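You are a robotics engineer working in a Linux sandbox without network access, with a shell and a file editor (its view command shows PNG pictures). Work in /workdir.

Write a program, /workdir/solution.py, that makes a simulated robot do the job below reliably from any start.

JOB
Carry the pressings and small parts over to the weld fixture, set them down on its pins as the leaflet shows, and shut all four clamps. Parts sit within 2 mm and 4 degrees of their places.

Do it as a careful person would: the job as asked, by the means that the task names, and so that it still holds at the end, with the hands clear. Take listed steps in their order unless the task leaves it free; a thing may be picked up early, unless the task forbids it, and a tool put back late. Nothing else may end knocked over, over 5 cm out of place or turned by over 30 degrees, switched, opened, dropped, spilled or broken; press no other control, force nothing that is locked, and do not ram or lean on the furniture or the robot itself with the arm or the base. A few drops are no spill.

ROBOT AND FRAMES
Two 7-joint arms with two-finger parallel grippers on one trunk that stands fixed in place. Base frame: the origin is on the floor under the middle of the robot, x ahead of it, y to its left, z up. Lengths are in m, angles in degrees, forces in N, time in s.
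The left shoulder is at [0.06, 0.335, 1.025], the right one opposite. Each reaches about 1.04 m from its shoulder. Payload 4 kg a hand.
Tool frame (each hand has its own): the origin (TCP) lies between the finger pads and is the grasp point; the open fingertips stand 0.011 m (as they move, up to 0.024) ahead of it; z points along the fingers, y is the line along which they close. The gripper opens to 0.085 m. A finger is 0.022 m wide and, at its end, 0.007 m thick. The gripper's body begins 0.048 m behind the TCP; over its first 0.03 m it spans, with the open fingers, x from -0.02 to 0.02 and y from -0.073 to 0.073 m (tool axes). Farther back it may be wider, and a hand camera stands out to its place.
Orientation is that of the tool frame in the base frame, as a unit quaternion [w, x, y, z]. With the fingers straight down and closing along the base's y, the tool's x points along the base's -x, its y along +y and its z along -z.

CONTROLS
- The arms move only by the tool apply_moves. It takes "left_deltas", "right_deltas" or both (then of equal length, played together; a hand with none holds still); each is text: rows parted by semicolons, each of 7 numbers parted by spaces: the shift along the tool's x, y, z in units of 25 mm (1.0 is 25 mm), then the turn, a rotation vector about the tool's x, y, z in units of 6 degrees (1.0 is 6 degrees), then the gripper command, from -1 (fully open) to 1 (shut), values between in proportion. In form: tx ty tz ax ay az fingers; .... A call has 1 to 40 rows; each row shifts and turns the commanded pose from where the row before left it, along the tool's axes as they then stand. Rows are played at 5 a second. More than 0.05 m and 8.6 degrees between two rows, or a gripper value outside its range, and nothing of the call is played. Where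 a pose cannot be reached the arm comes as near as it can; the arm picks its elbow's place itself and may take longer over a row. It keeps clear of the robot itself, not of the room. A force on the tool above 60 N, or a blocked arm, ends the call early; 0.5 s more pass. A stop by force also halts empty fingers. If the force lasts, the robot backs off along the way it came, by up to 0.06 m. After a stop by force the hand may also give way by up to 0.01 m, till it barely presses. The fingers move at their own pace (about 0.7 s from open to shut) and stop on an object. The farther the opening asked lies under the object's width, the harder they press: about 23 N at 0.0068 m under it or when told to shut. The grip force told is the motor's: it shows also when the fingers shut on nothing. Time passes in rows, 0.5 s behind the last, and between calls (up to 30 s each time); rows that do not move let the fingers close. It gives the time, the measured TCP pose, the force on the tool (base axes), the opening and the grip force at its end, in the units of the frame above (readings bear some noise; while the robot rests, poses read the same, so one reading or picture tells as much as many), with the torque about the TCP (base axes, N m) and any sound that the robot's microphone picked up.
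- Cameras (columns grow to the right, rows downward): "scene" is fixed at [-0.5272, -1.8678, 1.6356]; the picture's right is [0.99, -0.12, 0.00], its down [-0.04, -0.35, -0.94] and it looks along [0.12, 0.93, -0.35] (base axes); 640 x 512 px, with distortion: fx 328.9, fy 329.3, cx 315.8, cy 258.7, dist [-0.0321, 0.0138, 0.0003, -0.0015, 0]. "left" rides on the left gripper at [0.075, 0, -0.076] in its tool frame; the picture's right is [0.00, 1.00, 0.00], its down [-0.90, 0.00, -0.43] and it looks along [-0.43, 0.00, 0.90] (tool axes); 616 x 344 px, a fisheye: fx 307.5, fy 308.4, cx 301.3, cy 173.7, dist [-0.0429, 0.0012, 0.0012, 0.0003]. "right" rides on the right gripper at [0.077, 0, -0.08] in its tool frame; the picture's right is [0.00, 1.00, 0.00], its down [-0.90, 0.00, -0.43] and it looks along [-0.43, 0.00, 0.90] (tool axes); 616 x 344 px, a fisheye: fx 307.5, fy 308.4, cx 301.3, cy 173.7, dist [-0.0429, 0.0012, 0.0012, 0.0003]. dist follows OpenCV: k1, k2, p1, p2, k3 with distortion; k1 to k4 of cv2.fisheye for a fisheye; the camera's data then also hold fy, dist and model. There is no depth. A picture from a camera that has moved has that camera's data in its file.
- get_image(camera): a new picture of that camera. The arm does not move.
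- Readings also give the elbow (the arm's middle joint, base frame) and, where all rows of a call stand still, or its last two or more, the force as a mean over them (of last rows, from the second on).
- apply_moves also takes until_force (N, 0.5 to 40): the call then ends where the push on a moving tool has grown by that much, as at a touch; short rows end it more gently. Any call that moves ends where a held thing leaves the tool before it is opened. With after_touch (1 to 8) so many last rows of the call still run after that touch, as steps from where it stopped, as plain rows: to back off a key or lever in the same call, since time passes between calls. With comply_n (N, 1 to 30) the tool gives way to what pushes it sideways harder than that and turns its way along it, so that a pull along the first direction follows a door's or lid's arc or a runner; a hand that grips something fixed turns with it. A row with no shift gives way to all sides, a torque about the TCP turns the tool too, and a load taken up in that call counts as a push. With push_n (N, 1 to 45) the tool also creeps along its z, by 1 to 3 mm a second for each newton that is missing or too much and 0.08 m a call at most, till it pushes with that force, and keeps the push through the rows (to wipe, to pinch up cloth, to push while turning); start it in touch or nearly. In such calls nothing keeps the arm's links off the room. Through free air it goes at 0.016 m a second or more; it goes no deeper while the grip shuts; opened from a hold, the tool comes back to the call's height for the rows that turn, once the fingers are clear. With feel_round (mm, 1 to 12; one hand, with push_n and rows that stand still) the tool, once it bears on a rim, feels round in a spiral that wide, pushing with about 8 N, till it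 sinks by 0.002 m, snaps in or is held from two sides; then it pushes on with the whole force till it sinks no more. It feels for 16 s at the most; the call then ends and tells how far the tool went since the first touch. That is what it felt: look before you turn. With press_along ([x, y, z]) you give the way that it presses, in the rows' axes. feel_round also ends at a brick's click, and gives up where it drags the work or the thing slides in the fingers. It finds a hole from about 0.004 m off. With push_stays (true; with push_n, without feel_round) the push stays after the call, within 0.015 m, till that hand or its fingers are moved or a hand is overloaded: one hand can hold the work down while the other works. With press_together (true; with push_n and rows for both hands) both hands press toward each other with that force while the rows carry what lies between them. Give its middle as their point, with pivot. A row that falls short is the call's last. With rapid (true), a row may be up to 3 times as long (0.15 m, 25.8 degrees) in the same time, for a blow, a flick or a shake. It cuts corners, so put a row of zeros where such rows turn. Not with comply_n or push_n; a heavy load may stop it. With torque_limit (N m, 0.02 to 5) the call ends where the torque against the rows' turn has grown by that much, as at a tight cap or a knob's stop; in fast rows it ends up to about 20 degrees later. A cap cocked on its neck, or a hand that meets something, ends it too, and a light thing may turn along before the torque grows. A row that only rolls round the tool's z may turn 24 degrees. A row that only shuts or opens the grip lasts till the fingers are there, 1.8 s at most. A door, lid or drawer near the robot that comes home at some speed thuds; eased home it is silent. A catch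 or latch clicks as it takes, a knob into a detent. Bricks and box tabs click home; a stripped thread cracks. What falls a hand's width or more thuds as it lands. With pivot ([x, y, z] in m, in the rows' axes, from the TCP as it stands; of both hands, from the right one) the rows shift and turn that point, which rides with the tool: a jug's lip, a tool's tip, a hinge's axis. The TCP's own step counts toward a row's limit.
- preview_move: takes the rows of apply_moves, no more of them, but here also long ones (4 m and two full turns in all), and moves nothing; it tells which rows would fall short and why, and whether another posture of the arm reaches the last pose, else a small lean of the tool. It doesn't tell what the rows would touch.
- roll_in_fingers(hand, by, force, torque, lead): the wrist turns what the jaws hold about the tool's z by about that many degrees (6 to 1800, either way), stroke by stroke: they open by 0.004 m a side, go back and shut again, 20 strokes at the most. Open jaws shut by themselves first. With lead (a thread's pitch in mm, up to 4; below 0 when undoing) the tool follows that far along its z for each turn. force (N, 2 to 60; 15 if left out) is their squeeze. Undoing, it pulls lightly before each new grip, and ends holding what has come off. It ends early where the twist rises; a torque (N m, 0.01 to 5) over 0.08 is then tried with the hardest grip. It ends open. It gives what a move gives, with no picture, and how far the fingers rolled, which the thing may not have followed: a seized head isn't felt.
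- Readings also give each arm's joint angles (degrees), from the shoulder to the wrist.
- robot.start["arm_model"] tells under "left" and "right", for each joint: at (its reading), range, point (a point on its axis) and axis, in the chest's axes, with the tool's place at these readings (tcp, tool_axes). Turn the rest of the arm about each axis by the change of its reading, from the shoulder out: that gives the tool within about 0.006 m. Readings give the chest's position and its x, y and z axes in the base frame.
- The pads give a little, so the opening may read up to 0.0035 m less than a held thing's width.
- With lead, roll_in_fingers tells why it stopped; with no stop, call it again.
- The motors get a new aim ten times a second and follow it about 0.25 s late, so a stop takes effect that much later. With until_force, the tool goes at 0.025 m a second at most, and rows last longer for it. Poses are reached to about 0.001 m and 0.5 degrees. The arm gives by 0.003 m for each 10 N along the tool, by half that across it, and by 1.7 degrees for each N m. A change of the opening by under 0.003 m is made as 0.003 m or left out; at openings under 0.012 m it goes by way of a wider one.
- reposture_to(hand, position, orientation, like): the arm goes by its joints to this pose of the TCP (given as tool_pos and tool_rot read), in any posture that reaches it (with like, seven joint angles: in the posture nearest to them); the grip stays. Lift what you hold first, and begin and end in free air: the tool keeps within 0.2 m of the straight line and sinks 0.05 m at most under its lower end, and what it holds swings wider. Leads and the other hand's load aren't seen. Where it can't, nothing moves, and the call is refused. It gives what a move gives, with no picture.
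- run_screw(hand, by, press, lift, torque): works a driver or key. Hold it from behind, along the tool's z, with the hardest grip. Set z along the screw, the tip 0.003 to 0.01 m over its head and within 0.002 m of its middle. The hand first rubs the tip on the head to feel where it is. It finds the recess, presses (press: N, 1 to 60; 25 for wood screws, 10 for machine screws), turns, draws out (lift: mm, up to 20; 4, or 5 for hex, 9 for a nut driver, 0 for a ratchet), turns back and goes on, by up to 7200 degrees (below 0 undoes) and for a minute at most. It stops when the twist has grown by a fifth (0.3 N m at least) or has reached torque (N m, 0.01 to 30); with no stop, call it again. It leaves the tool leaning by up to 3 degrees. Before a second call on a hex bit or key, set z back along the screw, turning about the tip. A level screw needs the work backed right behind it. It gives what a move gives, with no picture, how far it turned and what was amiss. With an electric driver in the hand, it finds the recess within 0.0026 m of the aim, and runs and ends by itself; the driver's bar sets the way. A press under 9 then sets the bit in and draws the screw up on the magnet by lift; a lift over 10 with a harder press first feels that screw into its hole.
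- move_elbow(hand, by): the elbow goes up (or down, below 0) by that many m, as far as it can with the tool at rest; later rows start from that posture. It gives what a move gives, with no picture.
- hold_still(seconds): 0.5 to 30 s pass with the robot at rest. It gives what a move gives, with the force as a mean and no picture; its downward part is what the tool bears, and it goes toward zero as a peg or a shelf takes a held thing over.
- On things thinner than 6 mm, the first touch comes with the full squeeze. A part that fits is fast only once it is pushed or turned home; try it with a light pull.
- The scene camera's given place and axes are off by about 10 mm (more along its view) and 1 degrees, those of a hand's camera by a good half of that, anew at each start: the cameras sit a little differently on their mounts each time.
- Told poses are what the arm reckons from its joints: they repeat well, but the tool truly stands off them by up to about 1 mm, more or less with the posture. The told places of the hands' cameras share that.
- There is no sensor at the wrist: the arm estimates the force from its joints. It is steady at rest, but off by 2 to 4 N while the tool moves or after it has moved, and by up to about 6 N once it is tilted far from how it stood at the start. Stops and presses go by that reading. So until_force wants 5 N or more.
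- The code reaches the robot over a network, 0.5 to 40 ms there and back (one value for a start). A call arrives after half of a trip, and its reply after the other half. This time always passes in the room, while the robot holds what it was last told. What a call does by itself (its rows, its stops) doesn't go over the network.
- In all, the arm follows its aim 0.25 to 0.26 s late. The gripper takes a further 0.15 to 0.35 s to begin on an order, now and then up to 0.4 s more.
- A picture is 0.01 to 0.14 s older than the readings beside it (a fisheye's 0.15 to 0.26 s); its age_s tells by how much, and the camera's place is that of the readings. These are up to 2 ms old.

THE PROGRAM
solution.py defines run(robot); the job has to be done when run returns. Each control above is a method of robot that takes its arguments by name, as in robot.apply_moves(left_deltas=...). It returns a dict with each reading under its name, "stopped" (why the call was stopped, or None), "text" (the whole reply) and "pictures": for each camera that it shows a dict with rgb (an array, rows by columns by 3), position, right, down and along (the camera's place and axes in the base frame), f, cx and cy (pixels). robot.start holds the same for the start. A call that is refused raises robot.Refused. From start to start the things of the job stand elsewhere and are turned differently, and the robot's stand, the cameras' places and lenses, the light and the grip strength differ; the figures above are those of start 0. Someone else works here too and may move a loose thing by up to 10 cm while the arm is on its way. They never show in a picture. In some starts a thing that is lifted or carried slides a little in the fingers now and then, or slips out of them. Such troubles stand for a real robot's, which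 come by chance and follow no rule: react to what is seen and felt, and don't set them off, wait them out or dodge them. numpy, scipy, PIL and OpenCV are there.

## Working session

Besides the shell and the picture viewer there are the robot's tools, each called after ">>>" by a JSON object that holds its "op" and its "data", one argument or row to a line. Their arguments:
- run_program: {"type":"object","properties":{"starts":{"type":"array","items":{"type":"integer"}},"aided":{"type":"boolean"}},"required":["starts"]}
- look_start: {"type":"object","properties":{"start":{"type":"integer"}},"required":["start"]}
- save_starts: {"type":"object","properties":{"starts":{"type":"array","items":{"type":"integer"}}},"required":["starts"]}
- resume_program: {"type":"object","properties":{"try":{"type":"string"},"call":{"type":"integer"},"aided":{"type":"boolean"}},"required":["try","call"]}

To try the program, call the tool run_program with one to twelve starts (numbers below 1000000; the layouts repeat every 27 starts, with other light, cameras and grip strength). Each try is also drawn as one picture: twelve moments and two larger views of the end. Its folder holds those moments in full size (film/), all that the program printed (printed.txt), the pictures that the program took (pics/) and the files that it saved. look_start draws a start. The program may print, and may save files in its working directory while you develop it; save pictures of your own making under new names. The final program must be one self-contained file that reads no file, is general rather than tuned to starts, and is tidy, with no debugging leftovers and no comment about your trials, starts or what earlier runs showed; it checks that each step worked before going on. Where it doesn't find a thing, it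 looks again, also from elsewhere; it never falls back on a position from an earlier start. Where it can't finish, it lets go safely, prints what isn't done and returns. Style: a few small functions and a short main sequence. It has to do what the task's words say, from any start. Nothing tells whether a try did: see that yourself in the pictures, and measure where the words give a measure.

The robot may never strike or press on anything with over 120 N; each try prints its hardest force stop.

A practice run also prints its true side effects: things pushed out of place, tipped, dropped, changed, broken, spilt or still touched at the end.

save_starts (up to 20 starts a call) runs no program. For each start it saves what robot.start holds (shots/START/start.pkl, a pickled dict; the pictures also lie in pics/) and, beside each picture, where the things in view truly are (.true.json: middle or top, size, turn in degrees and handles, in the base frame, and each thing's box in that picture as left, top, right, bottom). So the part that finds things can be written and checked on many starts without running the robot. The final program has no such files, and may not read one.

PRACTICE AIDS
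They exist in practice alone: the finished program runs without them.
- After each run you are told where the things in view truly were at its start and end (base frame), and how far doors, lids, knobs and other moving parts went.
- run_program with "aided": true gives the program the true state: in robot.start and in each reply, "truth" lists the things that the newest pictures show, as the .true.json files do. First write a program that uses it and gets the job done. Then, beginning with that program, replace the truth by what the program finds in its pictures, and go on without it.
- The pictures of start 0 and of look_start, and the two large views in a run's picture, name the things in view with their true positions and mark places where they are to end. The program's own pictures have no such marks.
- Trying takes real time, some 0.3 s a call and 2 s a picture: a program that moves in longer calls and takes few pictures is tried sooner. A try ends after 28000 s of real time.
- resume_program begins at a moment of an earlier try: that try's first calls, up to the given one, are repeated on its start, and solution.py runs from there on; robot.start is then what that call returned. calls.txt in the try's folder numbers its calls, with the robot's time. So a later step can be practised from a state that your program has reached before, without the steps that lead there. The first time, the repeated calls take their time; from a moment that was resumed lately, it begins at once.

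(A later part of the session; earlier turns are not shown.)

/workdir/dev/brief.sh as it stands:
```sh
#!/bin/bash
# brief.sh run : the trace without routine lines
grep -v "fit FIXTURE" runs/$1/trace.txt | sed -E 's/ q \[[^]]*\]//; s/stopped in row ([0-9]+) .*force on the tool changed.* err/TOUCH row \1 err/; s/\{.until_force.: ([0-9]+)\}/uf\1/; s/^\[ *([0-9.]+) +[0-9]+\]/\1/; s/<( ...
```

>>> {"op": "run_program", "data": {
  "starts": [129,130,131,133,134,111,124,118,132,126,109,117]
}}

```text
start 129: the program ran to its end; ended at 419 s after 257 calls; force stops 0; side effects: none; picture: runs/017_start129/film.png
truly, at the start (base frame, m): black floor pressing middle [0.715, 0.47, 0.777], turned 0.0 degrees; silver reinforcement channel middle [0.771, -0.182, 0.748], turned -167.0 degrees; black cross member middle [0.715, -0.305, 0.779], turned 0.0 degrees; silver seat bracket middle [0.512, 0.15, 0.751], turned 79.0 degrees; coppered weld nut middle [0.547, 0.0, 0.747], turned -135.0 degrees; gold crush tube middle [0.539, 0.075, 0.753], turned -108.0 degrees; silver seat bracket middle [0.534, -0.334, 0.751], turned 159.0 degrees; coppered weld nut middle [0.591, 0.138, 0.747], turned 47.0 degrees; right front clamp lever middle [0.6, -0.028, 0.805], turned to 95.0 degrees (shut 0.0, open 95.0); right end clamp lever middle [0.715, -0.123, 0.835], turned to 95.0 degrees (shut 0.0, open 95.0); left front clamp lever middle [0.6, 0.188, 0.805], turned to 95.0 degrees (shut 0.0, open 95.0); left end clamp lever middle [0.715, 0.283, 0.835], turned to 95.0 degrees (shut 0.0, open 95.0)
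truly, at the end (base frame, m): black floor pressing middle [0.721, 0.08, 0.795], turned -90.0 degrees; silver reinforcement channel middle [0.715, 0.08, 0.792], turned -90.0 degrees; black cross member middle [0.715, -0.305, 0.779], turned 0.0 degrees; gold crush tube middle [0.715, 0.15, 0.799], turned -143.0 degrees; silver seat bracket middle [0.512, 0.15, 0.751], turned 79.0 degrees; coppered weld nut middle [0.547, 0.0, 0.747], turned -135.0 degrees; gold crush tube middle [0.715, 0.009, 0.799], turned -42.0 degrees; silver seat bracket middle [0.534, -0.334, 0.751], turned 159.0 degrees; coppered weld nut middle [0.591, 0.138, 0.747], turned 47.0 degrees
truly, parts that move: right front clamp lever turns from 0 (shut) to 95 (open) degrees: 95 at the start, 95 to 95 on the way, 95 at the end; right end clamp lever turns from 0 (shut) to 95 (open) degrees: 95 at the start, 95 to 95 on the way, 95 at the end; left front clamp lever turns from 0 (shut) to 95 (open) degrees: 95 at the start, 95 to 95 on the way, 95 at the end; left end clamp lever turns from 0 (shut) to 95 (open) degrees: 95 at the start, 95 to 95 on the way, 95 at the end
Stopped (a crush tube was not found). Not done: crush tube, cross member, seat bracket, seat bracket, weld nut, weld nut, left front clamp, right front clamp, left end clamp, right end clamp.

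start 130: the program ran to its end; ended at 471 s after 297 calls; force stops 0; side effects: none; picture: runs/017_start130/film.png
truly, at the start (base frame, m): black floor pressing middle [0.732, -0.279, 0.777], turned -45.0 degrees; silver reinforcement channel middle [0.156, -0.589, 0.748], turned 46.0 degrees; black cross member middle [0.184, -0.827, 0.779], turned -45.0 degrees; gold crush tube middle [0.633, -0.326, 0.753], turned 14.0 degrees; silver seat bracket middle [0.682, -0.409, 0.751], turned -93.0 degrees; coppered weld nut middle [0.296, -0.493, 0.747], turned 110.0 degrees; gold crush tube middle [0.514, -0.259, 0.753], turned 135.0 degrees; silver seat bracket middle [0.227, -0.722, 0.751], turned -38.0 degrees; coppered weld nut middle [0.348, -0.807, 0.747], turned 98.0 degrees; right front clamp lever middle [0.299, -0.55, 0.805], turned to 95.0 degrees (shut 0.0, open 95.0); left front clamp lever middle [0.451, -0.398, 0.805], turned to 95.0 degrees (shut 0.0, open 95.0); right end clamp lever middle [0.313, -0.698, 0.835], turned to 95.0 degrees (shut 0.0, open 95.0); left end clamp lever middle [0.599, -0.412, 0.835], turned to 95.0 degrees (shut 0.0, open 95.0)
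truly, at the end (base frame, m): black floor pressing middle [0.461, -0.559, 0.795], turned -135.0 degrees; silver reinforcement channel middle [0.456, -0.555, 0.792], turned 45.0 degrees; black cross member middle [0.456, -0.555, 0.799], turned 45.0 degrees; gold crush tube middle [0.506, -0.506, 0.799], turned -15.0 degrees; silver seat bracket middle [0.506, -0.506, 0.806], turned -134.0 degrees; coppered weld nut middle [0.505, -0.506, 0.823], turned -135.0 degrees; gold crush tube middle [0.406, -0.605, 0.799], turned 69.0 degrees; silver seat bracket middle [0.407, -0.605, 0.806], turned 45.0 degrees; coppered weld nut middle [0.406, -0.605, 0.823], turned 165.0 degrees; right front clamp lever middle [0.33, -0.581, 0.835], turned to -0.0 degrees (shut 0.0, open 95.0); right end clamp lever middle [0.344, -0.667, 0.862], turned to -0.0 degrees (shut 0.0, open 95.0); left front clamp lever middle [0.482, -0.429, 0.835], turned to -0.0 degrees (shut 0.0, open 95.0); left end clamp lever middle [0.568, -0.443, 0.862], turned to -0.0 degrees (shut 0.0, open 95.0)
truly, parts that move: right front clamp lever turns from 0 (shut) to 95 (open) degrees: 95 at the start, -0 to 95 on the way, -0 at the end; left front clamp lever turns from 0 (shut) to 95 (open) degrees: 95 at the start, -0 to 95 on the way, -0 at the end; right end clamp lever turns from 0 (shut) to 95 (open) degrees: 95 at the start, -0 to 95 on the way, -0 at the end; left end clamp lever turns from 0 (shut) to 95 (open) degrees: 95 at the start, -0 to 95 on the way, -0 at the end

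start 131: the program ran to its end; ended at 641 s after 373 calls; force stops 0; side effects: none; picture: runs/017_start131/film.png
truly, at the start (base frame, m): black floor pressing middle [0.713, 0.283, 0.777], turned -22.0 degrees; silver reinforcement channel middle [0.538, -0.541, 0.748], turned 81.0 degrees; black cross member middle [0.715, -0.505, 0.779], turned 0.0 degrees; gold crush tube middle [0.508, -0.23, 0.753], turned -1.0 degrees; silver seat bracket middle [0.748, 0.179, 0.751], turned 148.0 degrees; coppered weld nut middle [0.61, 0.141, 0.747], turned 9.0 degrees; gold crush tube middle [0.665, 0.114, 0.753], turned -128.0 degrees; silver seat bracket middle [0.834, -0.399, 0.751], turned -118.0 degrees; coppered weld nut middle [0.583, -0.255, 0.747], turned 125.0 degrees; right front clamp lever middle [0.6, -0.228, 0.805], turned to 95.0 degrees (shut 0.0, open 95.0); right end clamp lever middle [0.715, -0.323, 0.835], turned to 95.0 degrees (shut 0.0, open 95.0); left front clamp lever middle [0.6, -0.012, 0.805], turned to 95.0 degrees (shut 0.0, open 95.0); left end clamp lever middle [0.715, 0.083, 0.835], turned to 95.0 degrees (shut 0.0, open 95.0)
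truly, at the end (base frame, m): black floor pressing middle [0.721, -0.12, 0.795], turned -90.0 degrees; silver reinforcement channel middle [0.715, -0.12, 0.792], turned 90.0 degrees; black cross member middle [0.715, -0.12, 0.799], turned 90.0 degrees; silver seat bracket middle [0.715, -0.05, 0.806], turned 90.0 degrees; coppered weld nut middle [0.715, -0.05, 0.823], turned -29.0 degrees; silver seat bracket middle [0.715, -0.19, 0.806], turned -90.0 degrees; coppered weld nut middle [0.715, -0.19, 0.823], turned 90.0 degrees
truly, parts that move: right front clamp lever turns from 0 (shut) to 95 (open) degrees: 95 at the start, -0 to 95 on the way, -0 at the end; right end clamp lever turns from 0 (shut) to 95 (open) degrees: 95 at the start, -0 to 95 on the way, -0 at the end; left front clamp lever turns from 0 (shut) to 95 (open) degrees: 95 at the start, -0 to 95 on the way, 0 at the end; left end clamp lever turns from 0 (shut) to 95 (open) degrees: 95 at the start, -0 to 95 on the way, -0 at the end

start 133: the program ran to its end; ended at 818 s after 474 calls; force stops 0; side effects: none; picture: runs/017_start133/film.png
truly, at the start (base frame, m): black floor pressing middle [0.715, 0.37, 0.777], turned 0.0 degrees; silver reinforcement channel middle [0.526, -0.317, 0.748], turned -100.0 degrees; black cross member middle [0.715, -0.405, 0.779], turned 0.0 degrees; gold crush tube middle [0.847, 0.474, 0.753], turned 72.0 degrees; silver seat bracket middle [0.63, 0.231, 0.751], turned -115.0 degrees; coppered weld nut middle [0.573, 0.149, 0.747], turned -22.0 degrees; gold crush tube middle [0.568, 0.042, 0.753], turned -1.0 degrees; silver seat bracket middle [0.658, -0.281, 0.751], turned -103.0 degrees; coppered weld nut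 middle [0.521, -0.093, 0.747], turned 17.0 degrees; left front clamp lever middle [0.6, 0.088, 0.805], turned to 95.0 degrees (shut 0.0, open 95.0); left end clamp lever middle [0.715, 0.183, 0.835], turned to 95.0 degrees (shut 0.0, open 95.0); right front clamp lever middle [0.6, -0.128, 0.805], turned to 95.0 degrees (shut 0.0, open 95.0); right end clamp lever middle [0.715, -0.223, 0.835], turned to 95.0 degrees (shut 0.0, open 95.0)
truly, at the end (base frame, m): black floor pressing middle [0.721, -0.02, 0.795], turned -90.0 degrees; silver reinforcement channel middle [0.715, -0.02, 0.792], turned -90.0 degrees; black cross member middle [0.715, -0.02, 0.799], turned 90.0 degrees; silver seat bracket middle [0.715, 0.049, 0.806], turned -90.0 degrees; coppered weld nut middle [0.715, 0.05, 0.823], turned -31.0 degrees; silver seat bracket middle [0.714, -0.09, 0.806], turned -90.0 degrees; coppered weld nut middle [0.715, -0.09, 0.823], turned 29.0 degrees
truly, parts that move: left front clamp lever turns from 0 (shut) to 95 (open) degrees: 95 at the start, -0 to 95 on the way, -0 at the end; left end clamp lever turns from 0 (shut) to 95 (open) degrees: 95 at the start, -0 to 95 on the way, -0 at the end; right front clamp lever turns from 0 (shut) to 95 (open) degrees: 95 at the start, -0 to 95 on the way, -0 at the end; right end clamp lever turns from 0 (shut) to 95 (open) degrees: 95 at the start, -0 to 95 on the way, -0 at the end

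start 134: the program ran to its end; ended at 583 s after 332 calls; force stops 0; side effects: none; picture: runs/017_start134/film.png
truly, at the start (base frame, m): black floor pressing middle [0.715, 0.47, 0.777], turned 0.0 degrees; silver reinforcement channel middle [0.551, -0.217, 0.748], turned -88.0 degrees; black cross member middle [0.715, -0.305, 0.779], turned 0.0 degrees; gold crush tube middle [0.758, 0.31, 0.753], turned -89.0 degrees; silver seat bracket middle [0.532, -0.01, 0.751], turned 138.0 degrees; gold crush tube middle [0.574, 0.143, 0.753], turned 135.0 degrees; silver seat bracket middle [0.636, -0.19, 0.751], turned 106.0 degrees; coppered weld nut middle [0.787, -0.166, 0.747], turned -151.0 degrees; left front clamp lever middle [0.6, 0.188, 0.805], turned to 95.0 degrees (shut 0.0, open 95.0); right end clamp lever middle [0.715, -0.123, 0.835], turned to 95.0 degrees (shut 0.0, open 95.0); right front clamp lever middle [0.6, -0.028, 0.805], turned to 95.0 degrees (shut 0.0, open 95.0); left end clamp lever middle [0.715, 0.283, 0.835], turned to 95.0 degrees (shut 0.0, open 95.0)
truly, at the end (base frame, m): black floor pressing middle [0.721, 0.08, 0.795], turned -90.0 degrees; silver reinforcement channel middle [0.715, 0.08, 0.792], turned -90.0 degrees; black cross member middle [0.715, 0.08, 0.799], turned 90.0 degrees; silver seat bracket middle [0.715, 0.149, 0.806], turned 90.0 degrees; coppered weld nut middle [0.715, 0.15, 0.823], turned -89.0 degrees; silver seat bracket middle [0.715, 0.009, 0.806], turned 89.0 degrees; coppered weld nut middle [0.715, 0.01, 0.823], turned -149.0 degrees
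truly, parts that move: left front clamp lever turns from 0 (shut) to 95 (open) degrees: 95 at the start, -0 to 95 on the way, -0 at the end; right end clamp lever turns from 0 (shut) to 95 (open) degrees: 95 at the start, -0 to 95 on the way, -0 at the end; right front clamp lever turns from 0 (shut) to 95 (open) degrees: 95 at the start, -0 to 95 on the way, -0 at the end; left end clamp lever turns from 0 (shut) to 95 (open) degrees: 95 at the start, -0 to 95 on the way, -0 at the end

start 111: the program ran to its end; ended at 603 s after 359 calls; force stops 0; side effects: none; picture: runs/017_start111/film.png
truly, at the start (base frame, m): black floor pressing middle [0.767, -0.244, 0.777], turned -45.0 degrees; silver reinforcement channel middle [0.052, -0.727, 0.748], turned -133.0 degrees; black cross member middle [0.219, -0.792, 0.779], turned -45.0 degrees; gold crush tube middle [0.579, -0.22, 0.753], turned 89.0 degrees; silver seat bracket middle [0.693, -0.355, 0.751], turned 66.0 degrees; coppered weld nut middle [0.595, -0.138, 0.747], turned 151.0 degrees; gold crush tube middle [0.406, -0.344, 0.753], turned -34.0 degrees; silver seat bracket middle [0.213, -0.636, 0.751], turned 124.0 degrees; coppered weld nut middle [0.449, -0.331, 0.747], turned -126.0 degrees; right end clamp lever middle [0.348, -0.663, 0.835], turned to 95.0 degrees (shut 0.0, open 95.0); right front clamp lever middle [0.334, -0.515, 0.805], turned to 95.0 degrees (shut 0.0, open 95.0); left front clamp lever middle [0.487, -0.362, 0.805], turned to 95.0 degrees (shut 0.0, open 95.0); left end clamp lever middle [0.635, -0.376, 0.835], turned to 95.0 degrees (shut 0.0, open 95.0); leaflet middle [0.743, -0.701, 0.873], turned -134.0 degrees
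truly, at the end (base frame, m): black floor pressing middle [0.496, -0.524, 0.795], turned -135.0 degrees; silver reinforcement channel middle [0.491, -0.52, 0.792], turned 45.0 degrees; black cross member middle [0.492, -0.52, 0.799], turned 45.0 degrees; gold crush tube middle [0.541, -0.47, 0.799], turned 28.0 degrees; silver seat bracket middle [0.541, -0.47, 0.806], turned 45.0 degrees; coppered weld nut middle [0.541, -0.47, 0.823], turned 104.0 degrees; gold crush tube middle [0.442, -0.569, 0.799], turned -81.0 degrees; silver seat bracket middle [0.442, -0.569, 0.806], turned -135.0 degrees; coppered weld nut middle [0.442, -0.57, 0.823], turned -134.0 degrees; right end clamp lever middle [0.38, -0.632, 0.862], turned to -0.0 degrees (shut 0.0, open 95.0); right front clamp lever middle [0.365, -0.546, 0.835], turned to -0.0 degrees (shut 0.0, open 95.0); left front clamp lever middle [0.518, -0.393, 0.835], turned to -0.0 degrees (shut 0.0, open 95.0); left end clamp lever middle [0.603, -0.408, 0.862], turned to 0.0 degrees (shut 0.0, open 95.0)
truly, parts that move: right end clamp lever turns from 0 (shut) to 95 (open) degrees: 95 at the start, -0 to 95 on the way, -0 at the end; right front clamp lever turns from 0 (shut) to 95 (open) degrees: 95 at the start, -0 to 95 on the way, -0 at the end; left front clamp lever turns from 0 (shut) to 95 (open) degrees: 95 at the start, -0 to 95 on the way, -0 at the end; left end clamp lever turns from 0 (shut) to 95 (open) degrees: 95 at the start, -0 to 95 on the way, 0 at the end

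start 124: the program ran to its end; ended at 511 s after 307 calls; force stops 0; side effects: none; picture: runs/017_start124/film.png
truly, at the start (base frame, m): black floor pressing middle [0.803, -0.209, 0.777], turned -45.0 degrees; silver reinforcement channel middle [0.15, -0.619, 0.748], turned -141.0 degrees; black cross member middle [0.266, -0.759, 0.779], turned -61.0 degrees; gold crush tube middle [0.652, -0.213, 0.753], turned -95.0 degrees; silver seat bracket middle [0.74, -0.329, 0.751], turned 76.0 degrees; coppered weld nut middle [0.357, -0.461, 0.747], turned -29.0 degrees; gold crush tube middle [0.551, -0.246, 0.753], turned 161.0 degrees; silver seat bracket middle [0.289, -0.649, 0.751], turned 172.0 degrees; coppered weld nut middle [0.41, -0.333, 0.747], turned 108.0 degrees; right front clamp lever middle [0.369, -0.48, 0.805], turned to 95.0 degrees (shut 0.0, open 95.0); right end clamp lever middle [0.383, -0.628, 0.835], turned to 95.0 degrees (shut 0.0, open 95.0); left front clamp lever middle [0.522, -0.327, 0.805], turned to 95.0 degrees (shut 0.0, open 95.0); left end clamp lever middle [0.67, -0.341, 0.835], turned to 95.0 degrees (shut 0.0, open 95.0); leaflet middle [0.733, -0.651, 0.873], turned -119.0 degrees
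truly, at the end (base frame, m): black floor pressing middle [0.531, -0.489, 0.795], turned -135.0 degrees; silver reinforcement channel middle [0.527, -0.484, 0.792], turned -135.0 degrees; black cross member middle [0.527, -0.484, 0.799], turned 45.0 degrees; gold crush tube middle [0.576, -0.434, 0.799], turned -153.0 degrees; silver seat bracket middle [0.577, -0.434, 0.806], turned 45.0 degrees; coppered weld nut middle [0.478, -0.534, 0.823], turned -135.0 degrees; gold crush tube middle [0.477, -0.533, 0.799], turned 98.0 degrees; silver seat bracket middle [0.478, -0.533, 0.806], turned -135.0 degrees; coppered weld nut middle [0.576, -0.435, 0.823], turned 45.0 degrees; right end clamp lever middle [0.415, -0.596, 0.862], turned to -0.0 degrees (shut 0.0, open 95.0); right front clamp lever middle [0.4, -0.511, 0.835], turned to -0.0 degrees (shut 0.0, open 95.0); left front clamp lever middle [0.553, -0.358, 0.835], turned to 0.0 degrees (shut 0.0, open 95.0); left end clamp lever middle [0.639, -0.372, 0.862], turned to 0.1 degrees (shut 0.0, open 95.0)
truly, parts that move: right front clamp lever turns from 0 (shut) to 95 (open) degrees: 95 at the start, -0 to 95 on the way, -0 at the end; right end clamp lever turns from 0 (shut) to 95 (open) degrees: 95 at the start, -0 to 95 on the way, -0 at the end; left front clamp lever turns from 0 (shut) to 95 (open) degrees: 95 at the start, -0 to 95 on the way, 0 at the end; left end clamp lever turns from 0 (shut) to 95 (open) degrees: 95 at the start, -0 to 95 on the way, 0.1 at the end

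start 118: the program ran to its end; ended at 427 s after 244 calls; force stops 0; side effects: wf tube1 on the floor; picture: runs/017_start118/film.png
truly, at the start (base frame, m): black floor pressing middle [0.726, 0.344, 0.777], turned 11.0 degrees; silver reinforcement channel middle [0.532, -0.436, 0.748], turned 86.0 degrees; black cross member middle [0.715, -0.455, 0.779], turned 0.0 degrees; gold crush tube middle [0.529, 0.198, 0.753], turned 47.0 degrees; silver seat bracket middle [0.642, 0.238, 0.751], turned -57.0 degrees; coppered weld nut middle [0.532, 0.14, 0.747], turned -52.0 degrees; gold crush tube middle [0.502, 0.255, 0.753], turned 129.0 degrees; silver seat bracket middle [0.65, -0.342, 0.751], turned -58.0 degrees; coppered weld nut middle [0.521, -0.097, 0.747], turned -7.0 degrees; right front clamp lever middle [0.6, -0.178, 0.805], turned to 95.0 degrees (shut 0.0, open 95.0); left front clamp lever middle [0.6, 0.038, 0.805], turned to 95.0 degrees (shut 0.0, open 95.0); left end clamp lever middle [0.715, 0.133, 0.835], turned to 95.0 degrees (shut 0.0, open 95.0); right end clamp lever middle [0.715, -0.273, 0.835], turned to 95.0 degrees (shut 0.0, open 95.0)
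truly, at the end (base frame, m): black floor pressing middle [0.721, -0.07, 0.795], turned -90.0 degrees; silver reinforcement channel middle [0.715, -0.07, 0.792], turned -90.0 degrees; black cross member middle [0.715, -0.455, 0.779], turned 0.0 degrees; gold crush tube middle [0.529, 0.198, 0.753], turned 47.0 degrees; silver seat bracket middle [0.642, 0.238, 0.751], turned -57.0 degrees; coppered weld nut middle [0.532, 0.14, 0.747], turned -52.0 degrees; silver seat bracket middle [0.65, -0.342, 0.751], turned -58.0 degrees; coppered weld nut middle [0.521, -0.097, 0.747], turned -7.0 degrees
truly, parts that move: right front clamp lever turns from 0 (shut) to 95 (open) degrees: 95 at the start, 95 to 95 on the way, 95 at the end; left front clamp lever turns from 0 (shut) to 95 (open) degrees: 95 at the start, 95 to 95 on the way, 95 at the end; left end clamp lever turns from 0 (shut) to 95 (open) degrees: 95 at the start, 95 to 95 on the way, 95 at the end; right end clamp lever turns from 0 (shut) to 95 (open) degrees: 95 at the start, 95 to 95 on the way, 95 at the end
Stopped (a crush tube was not found). Not done: crush tube, crush tube, cross member, seat bracket, seat bracket, weld nut, weld nut, left front clamp, right front clamp, left end clamp, right end clamp.

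start 132: the program ran to its end; ended at 707 s after 393 calls; force stops 0; side effects: none; picture: runs/017_start132/film.png
truly, at the start (base frame, m): black floor pressing middle [0.715, 0.32, 0.777], turned 0.0 degrees; silver reinforcement channel middle [0.521, -0.343, 0.748], turned -83.0 degrees; black cross member middle [0.715, -0.455, 0.779], turned 0.0 degrees; gold crush tube middle [0.505, 0.089, 0.753], turned 156.0 degrees; silver seat bracket middle [0.582, 0.187, 0.751], turned -179.0 degrees; coppered weld nut middle [0.546, -0.031, 0.747], turned 10.0 degrees; gold crush tube middle [0.717, 0.195, 0.753], turned -158.0 degrees; silver seat bracket middle [0.773, -0.314, 0.751], turned -36.0 degrees; coppered weld nut middle [0.53, -0.094, 0.747], turned -89.0 degrees; right front clamp lever middle [0.6, -0.178, 0.805], turned to 95.0 degrees (shut 0.0, open 95.0); left front clamp lever middle [0.6, 0.038, 0.805], turned to 95.0 degrees (shut 0.0, open 95.0); left end clamp lever middle [0.715, 0.133, 0.835], turned to 95.0 degrees (shut 0.0, open 95.0); right end clamp lever middle [0.715, -0.273, 0.835], turned to 95.0 degrees (shut 0.0, open 95.0)
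truly, at the end (base frame, m): black floor pressing middle [0.721, -0.07, 0.795], turned -90.0 degrees; silver reinforcement channel middle [0.715, -0.07, 0.792], turned 90.0 degrees; black cross member middle [0.715, -0.07, 0.799], turned 90.0 degrees; silver seat bracket middle [0.715, -0.001, 0.806], turned -90.0 degrees; coppered weld nut middle [0.715, 0.0, 0.823], turned 31.0 degrees; silver seat bracket middle [0.715, -0.141, 0.806], turned -90.0 degrees; coppered weld nut middle [0.715, -0.14, 0.823], turned -90.0 degrees
truly, parts that move: right front clamp lever turns from 0 (shut) to 95 (open) degrees: 95 at the start, -0 to 95 on the way, -0 at the end; left front clamp lever turns from 0 (shut) to 95 (open) degrees: 95 at the start, -0 to 95 on the way, -0 at the end; left end clamp lever turns from 0 (shut) to 95 (open) degrees: 95 at the start, -0 to 95 on the way, -0 at the end; right end clamp lever turns from 0 (shut) to 95 (open) degrees: 95 at the start, -0 to 95 on the way, 0 at the end

start 126: the program ran to its end; ended at 713 s after 391 calls; force stops 0; side effects: none; picture: runs/017_start126/film.png
truly, at the start (base frame, m): black floor pressing middle [0.715, 0.27, 0.777], turned 0.0 degrees; silver reinforcement channel middle [0.535, -0.353, 0.748], turned -82.0 degrees; black cross member middle [0.715, -0.505, 0.779], turned 0.0 degrees; gold crush tube middle [0.686, 0.132, 0.753], turned 27.0 degrees; silver seat bracket middle [0.769, 0.144, 0.751], turned 167.0 degrees; coppered weld nut middle [0.55, -0.059, 0.747], turned 133.0 degrees; gold crush tube middle [0.564, -0.202, 0.753], turned 26.0 degrees; silver seat bracket middle [0.739, -0.38, 0.751], turned -174.0 degrees; coppered weld nut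 middle [0.645, -0.373, 0.747], turned -107.0 degrees; left front clamp lever middle [0.6, -0.012, 0.805], turned to 95.0 degrees (shut 0.0, open 95.0); left end clamp lever middle [0.715, 0.083, 0.835], turned to 95.0 degrees (shut 0.0, open 95.0); right front clamp lever middle [0.6, -0.228, 0.805], turned to 95.0 degrees (shut 0.0, open 95.0); right end clamp lever middle [0.715, -0.323, 0.835], turned to 95.0 degrees (shut 0.0, open 95.0)
truly, at the end (base frame, m): black floor pressing middle [0.721, -0.12, 0.795], turned -90.0 degrees; silver reinforcement channel middle [0.715, -0.121, 0.792], turned -90.0 degrees; black cross member middle [0.715, -0.12, 0.799], turned 90.0 degrees; silver seat bracket middle [0.715, -0.05, 0.806], turned -90.0 degrees; coppered weld nut middle [0.715, -0.05, 0.823], turned 150.0 degrees; silver seat bracket middle [0.715, -0.191, 0.806], turned -90.0 degrees; coppered weld nut middle [0.715, -0.19, 0.823], turned -89.0 degrees
truly, parts that move: left front clamp lever turns from 0 (shut) to 95 (open) degrees: 95 at the start, -0 to 95 on the way, 0 at the end; left end clamp lever turns from 0 (shut) to 95 (open) degrees: 95 at the start, -0 to 95 on the way, -0 at the end; right front clamp lever turns from 0 (shut) to 95 (open) degrees: 95 at the start, -0 to 95 on the way, -0 at the end; right end clamp lever turns from 0 (shut) to 95 (open) degrees: 95 at the start, -0 to 95 on the way, 0 at the end

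start 109: the program ran to its end; ended at 1867 s after 1077 calls; force stops 0; side effects: none; picture: runs/017_start109/film.png
truly, at the start (base frame, m): black floor pressing middle [0.715, 0.42, 0.777], turned 0.0 degrees; silver reinforcement channel middle [0.749, -0.452, 0.748], turned 152.0 degrees; black cross member middle [0.715, -0.355, 0.779], turned 0.0 degrees; gold crush tube middle [0.529, 0.136, 0.753], turned 88.0 degrees; silver seat bracket middle [0.675, 0.523, 0.751], turned 67.0 degrees; coppered weld nut middle [0.57, -0.06, 0.747], turned 140.0 degrees; gold crush tube middle [0.739, 0.26, 0.753], turned 89.0 degrees; silver seat bracket middle [0.812, -0.228, 0.751], turned 76.0 degrees; coppered weld nut middle [0.697, -0.3, 0.747], turned -21.0 degrees; right front clamp lever middle [0.6, -0.078, 0.805], turned to 95.0 degrees (shut 0.0, open 95.0); left front clamp lever middle [0.6, 0.138, 0.805], turned to 95.0 degrees (shut 0.0, open 95.0); right end clamp lever middle [0.715, -0.173, 0.835], turned to 95.0 degrees (shut 0.0, open 95.0); left end clamp lever middle [0.715, 0.233, 0.835], turned to 95.0 degrees (shut 0.0, open 95.0)
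truly, at the end (base frame, m): black floor pressing middle [0.721, 0.03, 0.795], turned -90.0 degrees; silver reinforcement channel middle [0.715, 0.03, 0.792], turned -90.0 degrees; black cross member middle [0.804, 0.023, 0.808], turned 61.0 degrees; gold crush tube middle [0.715, -0.04, 0.799], turned 106.0 degrees; silver seat bracket middle [0.675, 0.523, 0.751], turned 67.0 degrees; coppered weld nut middle [0.57, -0.06, 0.747], turned 140.0 degrees; gold crush tube middle [0.715, 0.1, 0.799], turned -160.0 degrees; silver seat bracket middle [0.812, -0.228, 0.751], turned 76.0 degrees; coppered weld nut middle [0.697, -0.3, 0.747], turned -21.0 degrees
truly, parts that move: right front clamp lever turns from 0 (shut) to 95 (open) degrees: 95 at the start, 95 to 95 on the way, 95 at the end; left front clamp lever turns from 0 (shut) to 95 (open) degrees: 95 at the start, 95 to 95 on the way, 95 at the end; right end clamp lever turns from 0 (shut) to 95 (open) degrees: 95 at the start, 95 to 95 on the way, 95 at the end; left end clamp lever turns from 0 (shut) to 95 (open) degrees: 95 at the start, 54.7 to 95 on the way, 54.7 at the end
Stopped (a cross member was not found). Not done: cross member, seat bracket, seat bracket, weld nut, weld nut, left front clamp, right front clamp, left end clamp, right end clamp.

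start 117: the program ran to its end; ended at 574 s after 328 calls; force stops 0; side effects: none; picture: runs/017_start117/film.png
truly, at the start (base frame, m): black floor pressing middle [0.715, 0.37, 0.777], turned 0.0 degrees; silver reinforcement channel middle [0.567, -0.345, 0.748], turned -84.0 degrees; black cross member middle [0.715, -0.405, 0.779], turned 0.0 degrees; gold crush tube middle [0.616, 0.24, 0.753], turned -31.0 degrees; silver seat bracket middle [0.837, 0.19, 0.751], turned 16.0 degrees; coppered weld nut middle [0.736, 0.251, 0.747], turned -68.0 degrees; gold crush tube middle [0.543, -0.098, 0.753], turned 102.0 degrees; silver seat bracket middle [0.759, -0.285, 0.751], turned 42.0 degrees; coppered weld nut middle [0.512, 0.019, 0.747], turned -48.0 degrees; left front clamp lever middle [0.6, 0.088, 0.805], turned to 95.0 degrees (shut 0.0, open 95.0); left end clamp lever middle [0.715, 0.183, 0.835], turned to 95.0 degrees (shut 0.0, open 95.0); right front clamp lever middle [0.6, -0.128, 0.805], turned to 95.0 degrees (shut 0.0, open 95.0); right end clamp lever middle [0.715, -0.223, 0.835], turned to 95.0 degrees (shut 0.0, open 95.0)
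truly, at the end (base frame, m): black floor pressing middle [0.721, -0.02, 0.795], turned -90.0 degrees; silver reinforcement channel middle [0.715, -0.02, 0.792], turned -90.0 degrees; black cross member middle [0.715, -0.021, 0.799], turned 90.0 degrees; silver seat bracket middle [0.715, 0.05, 0.806], turned -90.0 degrees; coppered weld nut middle [0.715, 0.05, 0.823], turned -31.0 degrees; silver seat bracket middle [0.715, -0.09, 0.806], turned 90.0 degrees; coppered weld nut middle [0.715, -0.09, 0.823], turned -31.0 degrees
truly, parts that move: left front clamp lever turns from 0 (shut) to 95 (open) degrees: 95 at the start, -0 to 95 on the way, 0 at the end; left end clamp lever turns from 0 (shut) to 95 (open) degrees: 95 at the start, -0 to 95 on the way, -0 at the end; right front clamp lever turns from 0 (shut) to 95 (open) degrees: 95 at the start, -0 to 95 on the way, -0 at the end; right end clamp lever turns from 0 (shut) to 95 (open) degrees: 95 at the start, -0 to 95 on the way, -0 at the end
```

```bash
cd /workdir && python3 dev/story.py $(cd runs; ls -d 017*) | cut -c1-260
```

```text
== 017_start109
179.0 TUBE 24,231 y-1 c13.0 l w17.3 t64>-0,70| W17.9 FAIL:pick_up:left => #33 TUBE 31,206 y-2 (:.92 1:.42) TRUE 
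240.6 TUBE 31,206 y-2 cinf|TUBE 31,206 y-2 cinf| => #38 TUBE 31,206 y-0 (:.92 1:.42) TRUE 
265.1 TUBE 31,206 y-0 c31.7 l w17.3 t64>-0,70|TUBE 31,206 y-0 c27.6 l w17.3 t64>-0,300| FAIL:pick_up:touch => #45 TUBE 31,206 y-4 (:.91 1:.42) TRUE 
300.5 TUBE 31,206 y-4 cinf|TUBE 31,206 y-4 cinf| => #50 TUBE 31,207 y-3 (:.91 1:.45) TRUE 
324.8 TUBE 31,207 y-3 cinf|TUBE 31,207 y-3 cinf| => #55 TUBE 31,206 y-0 (:.91 1:.42) TRUE 
349.9 TUBE 31,206 y-0 c36.3 l w17.3 t64>-0,70|TUBE 31,206 y-0 c32.2 l w17.3 t64>-0,300| FAIL:pick_up:touch => #62 TUBE 31,206 y-1 (:.91 1:.39) TRUE 
387.9 TUBE 31,206 y-1 cinf|TUBE 31,206 y-1 cinf| => #67 TUBE 31,207 y-2 (:.92 1:.42) TRUE 
413.2 TUBE 31,207 y-2 cinf|TUBE 31,207 y-2 cinf| => #75 TUBE 31,206 y-2 (1:.40 :.91 1:.43) TRUE 
451.5 TUBE 31,206 y-2 cinf|TUBE 31,206 y-2 cinf| => #113 TUBE1 33,200 y12 (:.91 1:.43) TRUE 
676.4 TUBE1 33,200 y12 cinf|TUBE1 33,200 y12 cinf| => #151 TUBE1 33,200 y12 (:.91 1:.43) TRUE 
913.9 TUBE1 33,200 y12 cinf|TUBE1 33,200 y12 cinf| => #156 TUBE 31,206 y-1 (:.92 1:.42) TRUE 
950.4 TUBE 31,206 y-1 cinf|TUBE 31,206 y-1 cinf| => #167 TUBE 31,206 y-0 (:.91 1:.41) TRUE 
1001.2 TUBE 31,206 y-0 cinf|TUBE 31,206 y-0 cinf| => #205 TUBE1 33,200 y14 (:.91 1:.43) TRUE 
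1215.0 TUBE1 33,200 y14 cinf|TUBE1 33,200 y14 cinf| => #243 TUBE1 32,200 y13 (:.92 1:.44) TRUE 
1431.2 TUBE1 32,200 y13 cinf|TUBE1 32,200 y13 cinf| => #248 TUBE 31,206 y0 (:.91 1:.43) TRUE 
1537.9 CROSS -2,-385 y90 c8.8 r w44 t20>0,0| W43.7 FAIL:lower:touch FAIL:lower:touch FAIL:lower:touch FAIL:lower:touch FAIL:put_back:reach FAIL:sweep:left => #298 NOT FOUND () TRUE  >>> Stopped (a cross member was not found). Not done: cross 
== 017_start111
65.3 FLOOR 1,384 y90 c6.1 r w2 t20>-0,-0| W1.6 FAIL:lower:touch
122.9 CHANNEL -163,-456 y2 c4.2 r w31 t20>0,0| W30.8 FAIL:pick_up:left => #26 CHANNEL -161,-460 y-176 (:.71 1:.58 2:.55) TRUE 
334.8 BRACKET 26,259 y21 c16.7 r w40 t0>0,70| W0.0 => #54 BRACKET -68,227 y-160 (:.81 1:.47 2:.51 3:.39) TRUE 
== 017_start117

== 017_start118
188.2 TUBE -213,325 y0 c1.4 r w17.3 t20>0,70| W17.2 FAIL:sweep:left => #62 NOT FOUND () TRUE  >>> Stopped (a crush tube was not found). Not done: crush tu
== 017_start124
357.6 NUT -137,-105 y48 c11.4 r w19 t64>0,-70| W19.2 FAIL:sweep:reach FAIL:detour:reach
== 017_start126
281.3 BRACKET 56,264 y-104 cinf|BRACKET 56,264 y-104 c7.3 l w48 t10>0,520| W49.2 => #49 BRACKET -1,522 y0 (:.76 1:.46 2:.49 3:.37) TRUE 
389.7 BRACKET 22,-261 y96 cinf|BRACKET 22,-261 y96 c12.6 r w48 t50>-160,290| W49.7 => #62 BRACKET -160,292 y0 (:.83 1:.52 2:.52 3:.40) TRUE 
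== 017_start129
133.3 CHANNEL 55,-263 y104 c15.1 r w31 t10>0,0| W30.4 FAIL:lower:touch
231.4 TUBE -176,-5 y-4 c1.4 l w17.3 t20>0,-70| W17.2 FAIL:sweep:left => #66 NOT FOUND () TRUE  >>> Stopped (a crush tube was not found). Not done: crush tu
== 017_start130

== 017_start131
318.1 BRACKET 117,-278 y152 c9.8 r w40 t20>0,-70| => #55 BRACKET 181,-293 y153 (:.67 1:.36) TRUE 
366.6 BRACKET 181,-293 y153 c11.8 r w40 t36>0,-70| W40.1 FAIL:pick_up:left => #62 BRACKET 178,-298 y130 (:.72) TRUE 
== 017_start132
137.1 CHANNEL -195,-273 y7 c4.5 l w31 t36>0,0| W30.8 FAIL:sweep:left => #29 CHANNEL -155,-202 y32 (:.74 1:.56 2:.55) TRUE 
397.4 BRACKET 55,-245 y54 cinf|BRACKET 55,-245 y54 c11.4 r w40 t64>-160,230| W39.9 => #63 BRACKET -158,232 y45 (:.83 1:.53 2:.49 3:.40) TRUE 
== 017_start133
175.8 TUBE 131,494 y0 c1.9 l w17.3 t28>0,70| W18.0 FAIL:pick_up:left => #34 TUBE1 122,481 y159 (1:.74) TRUE 
215.3 TUBE1 122,481 y159 c5.6 l w17.3 t45>-166,284| W18.0 FAIL:pick_up:left => #41 TUBE1 123,481 y154 (1:.72) TRUE 
253.1 TUBE1 123,481 y154 c6.1 l w17.3 t45>-154,-236| W18.0 => #48 TUBE -159,-229 y0 (:.76) TRUE 
458.3 BRACKET -58,-261 y167 c6.5 r w48 t10>0,-70| W49.3 FAIL:pick_up:left => #76 BRACKET -59,-264 y166 (:.78 1:.54 2:.50 3:.40) TRUE 
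579.1 NUT -194,-74 y47 c0.7 l w19 t20>0,-70| W19.1 FAIL:pick_up:left => #94 NUT -193,-77 y18 (:.56 1:.55) TRUE 
== 017_start134
167.4 TUBE 43,230 y2 c11.9 l w17.3 t64>0,70| W17.9 FAIL:lower:touch
```

```bash
cd /workdir && dev/brief.sh 017_start129 | awk '$1>=231 && $1<=262' | cut -c1-200; echo; dev/brief.sh 017_start118 | awk '$1>=188 && $1<=222' | cut -c1-200; echo;  dev/brief.sh 017_start132 | awk '$1>=137 && $1<=170' | grep -v "fit\|match" | cut -c1-200
```

```text
231.4 move climb<let_go 2 err [-0.6 0.6 0.4 0.2 -0.4 -0.3] F [-0.7 0.3 -2.4] w 31.6 at [-6. 69. 210.] 
231.4 fit TUBE refit<let_go q 0.60 moved [0.1 -0.1 -0.1 0.2 0.2 -0.] [0.2 69.1 45.4] yaw 0.0 tilt 0.4 
231.4 PLAN TUBE [-176. -4.7 -0.4] yaw -4.0 tilt 0.0 cost 1.4 left w 17.3 tilt 20 twist -7 31 to [0. -70. 45.5] yaw -0.0 tilt 0.0 out [0. 0. 0.] [0. 0. 0.]
233.8 move sweep<close_in 7 err [0.9 1.1 -0. 0.2 -0.2 -0.2] F [-0.9 0.3 -1.] w 85.2 at [-180. -3. 211.] 
233.8 look #36 left close_in<fetch 
233.8 fit TUBE refit<measure q 0.93 moved [-0.1 -0.5 0. 0. 0. 0.] [-176.3 -5.1 -0.4] yaw -34.0 tilt 0.0 
236.4 move close_in<fetch 5 err [-0.4 -0.8 -0.3 -0. -0.4 0.] F [-2.8 0.7 -0.3] w 31.6 at [-181. -1. 86.] 
236.4 look #37 left close_in<fetch 
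236.4 fit TUBE refit<measure q 0.77 moved [0.3 0. 0. 0. 0. 0.] [-176. -5.2 -0.4] yaw -34.0 tilt 0.0 
240.1 move pick_up<fetch 10 uf10 err [0.2 -0. 0.1 0.2 0.3 -0.1] F [-0.6 0.6 0.2] w 31.6 at [-180. -2. 40.] 
241.4 move grip<pick_up 1 err [0.8 0.5 -0.1 0.1 0.4 -0.1] F [-0.6 0.4 -0.1] w 17.2 at [-180. -3. 41.] 
243.8 move pick_up<fetch 9 uf20 err [0. 0.2 -0.2 0.2 0.3 -0.1] F [-1.7 -1. -1.5] w 17.2 at [-180. -2. 86.] 
245.3 move pick_up<fetch 5 err [-0.4 0.1 -0.7 0.1 0.3 -0.] F [-1.5 0.3 -0.3] w 17.2 at [-181. -2. 211.] 
247.5 move sweep<lower 7 FAIL stopped in row 7 (left hand): the held thing left the tool; the commanded pose is now the err [1.1 -0.9 -1.3 -0.2 0. -0.1] F [-1.3 0.9 -0.3] w 0.0 at [-5. -69. 212.] 
248.2 move put_back 1 err [-0. -0. 0.1 0. 0. 0.] F [-1.6 0.7 -0.2] w 0.0 at [-5. -69. 212.] 
248.2 SEEK crush tube
251.2 move sweep<look_at 12 err [0.5 0.5 -1. 0.2 0.2 -0.1] F [-1.8 -0.7 0.1] w 85.2 at [-200. 56. 189.] 
251.2 look #38 left look_at<seek 
255.7 move sweep<look_at 14 err [0.9 0.1 -0. -0.4 0.3 0.1] F [0.6 0.1 -0.6] w 85.2 at [-239. -18. 189.] 
255.7 look #39 left look_at<seek 
261.7 move sweep<look_at 18 err [-0.6 -0.5 -1.1 0. 0.2 -0.2] F [0. 0.5 -1.9] w 85.2 at [-163. 420. 198.] 
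261.7 look #40 left look_at<seek 

188.2 move climb<let_go 2 err [-0.1 -0. 0.1 -0.3 0.3 -0.3] F [-0.9 -0.6 0.4] w 45.6 at [-0. -7. 199.] 
188.2 fit CHANNEL refit<let_go q 0.50 moved [0.3 -0.1 -0.1 -0. -0.2 -0.7] [1.7 -2.3 43.6] yaw -0.8 tilt 0.3 
188.2 PLAN TUBE [-212.7 324.8 -0.7] yaw 0.5 tilt 0.0 cost 1.4 right w 17.3 tilt 20 twist 9 -32 to [0. 70. 45.5] yaw -0.0 tilt 0.0 out [0. 0. 0.] [0. 0. 0.]
192.3 move sweep<close_in 16 err [0.4 0.2 -0.1 0.1 0.2 -0.1] F [-1.7 0.2 -0.4] w 85.2 at [-215. 320. 210.] 
192.3 look #29 right close_in<fetch 
192.3 fit TUBE refit<measure q 0.93 moved [-0.5 -1.4 0. 0. 0. -0.] [-211.7 323.6 -0.7] yaw 60.5 tilt 0.0 
194.9 move close_in<fetch 5 err [1.1 0.1 -0.4 0. 0.3 -0.] F [-0.5 0. 0.1] w 31.2 at [-214. 320. 86.] 
194.9 look #30 right close_in<fetch 
194.9 fit TUBE refit<measure q 0.78 moved [0.3 0.6 0. 0. 0. 0.] [-212.1 324.1 -0.7] yaw 60.5 tilt 0.0 
198.4 move pick_up<fetch 10 uf10 err [0.1 0.4 0.4 -0.1 -0.3 -0.1] F [0.2 -0.2 1.6] w 31.2 at [-214. 320. 40.] 
199.7 move grip<pick_up 1 err [0.2 0.4 0.2 -0.1 -0.2 -0.1] F [0. -0.1 1.9] w 17.2 at [-214. 320. 40.] 
202.0 move pick_up<fetch 9 uf20 err [0.4 0.4 0.1 -0.2 -0.2 -0.1] F [-0.9 -0.8 -1.6] w 17.2 at [-214. 320. 85.] 
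203.5 move pick_up<fetch 5 err [0.7 -0.7 -0.3 -0.3 -0.3 -0.1] F [-0.5 -0.4 -1.3] w 17.2 at [-215. 320. 211.] 
204.2 move sweep<lower 12 FAIL stopped in row 1 (right hand): the held thing left the tool; the commanded pose is now the err [-191.4 -245.7 -70.1 19.9 -0.1 -55.6] F [0.2 -0.6 -1.2] w 0.0 at [-209. 31
204.9 move put_back 1 err [-0. 0.1 -0. 0.1 -0.1 0.] F [0.4 -1.1 -1.3] w 0.0 at [-209. 316. 211.] 
204.9 SEEK crush tube
215.2 move sweep<park 46 err [0.3 -0.6 0.3 0.3 -0.3 -0.1] F [-0.7 1.5 0.8] w 0.0 at [-434. -469. 319.] 
218.4 reposture right park<use True [11 -22 37 120 22 59 -24]
221.5 reposture left unpark<use True [-1 17 0 88 0 65 1]

137.1 move climb<let_go 2 err [-0.1 -0.3 0.5 0.2 -0.2 -0.2] F [1.6 0.6 -1.8] w 23.9 at [57. 9. 207.] 
137.1 PLAN CHANNEL [-195.4 -273. -0.3] yaw 7.2 tilt 0.0 cost 4.5 left w 31 tilt 36 twist -34 -72 to [0. 0. 44.] yaw -180.0 tilt 0.0 out [0. 0. 0.] [0. 0. 0.]
141.4 move sweep<close_in 14 err [0.1 -0.1 2.1 -0.1 -0.2 0.2] F [2.9 0.2 -0.2] w 85.1 at [-196. -267. 198.] 
141.4 look #23 left close_in<fetch 
144.1 move close_in<fetch 5 err [-0.2 0.7 0.1 0. -0.3 -0.1] F [1. 1.3 1.4] w 46.4 at [-198. -265. 74.] 
144.1 look #24 left close_in<fetch 
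147.8 move pick_up<fetch 10 uf10 err [0. 0.1 0.2 -0. 0.2 0.] F [2.9 0.1 0.] w 46.4 at [-197. -266. 29.] 
149.1 move grip<pick_up 1 err [0.6 0. -0.3 -0. 0.2 0.] F [3.2 0. 0.5] w 30.8 at [-197. -266. 30.] 
151.4 move pick_up<fetch 9 uf20 err [0.3 -0.4 0.4 -0. 0.2 0.] F [1.6 -0.3 -1.8] w 30.8 at [-197. -266. 74.] 
153.0 move pick_up<fetch 5 err [-0.4 -0. -0.2 -0.1 0.1 0.1] F [1.9 0.4 -2.1] w 30.8 at [-197. -265. 199.] 
154.7 move sweep<lower 13 FAIL stopped in row 5 (left hand): the held thing left the tool; the commanded pose is now the err [141. 125.7 102.3 3.1 0.3 -3.9] F [2.3 0.4 0.2] w 0.0 at [-126. -167. 200.]
155.4 move put_back 1 err [-0.1 -0.1 0.1 0. 0. 0.] F [2.4 0.7 0.2] w 0.0 at [-126. -167. 199.] 
155.4 SEEK channel
165.3 move sweep<park 44 err [1.8 0.4 0.4 -0.1 0.1 0.2] F [-0.6 -0.7 0.9] w 0.0 at [-431. 612. 320.] 
166.8 reposture left park<use True [-53 -14 -6 119 -4 55 6]
169.2 reposture right unpark<use True [0 17 1 88 0 65 1]
```

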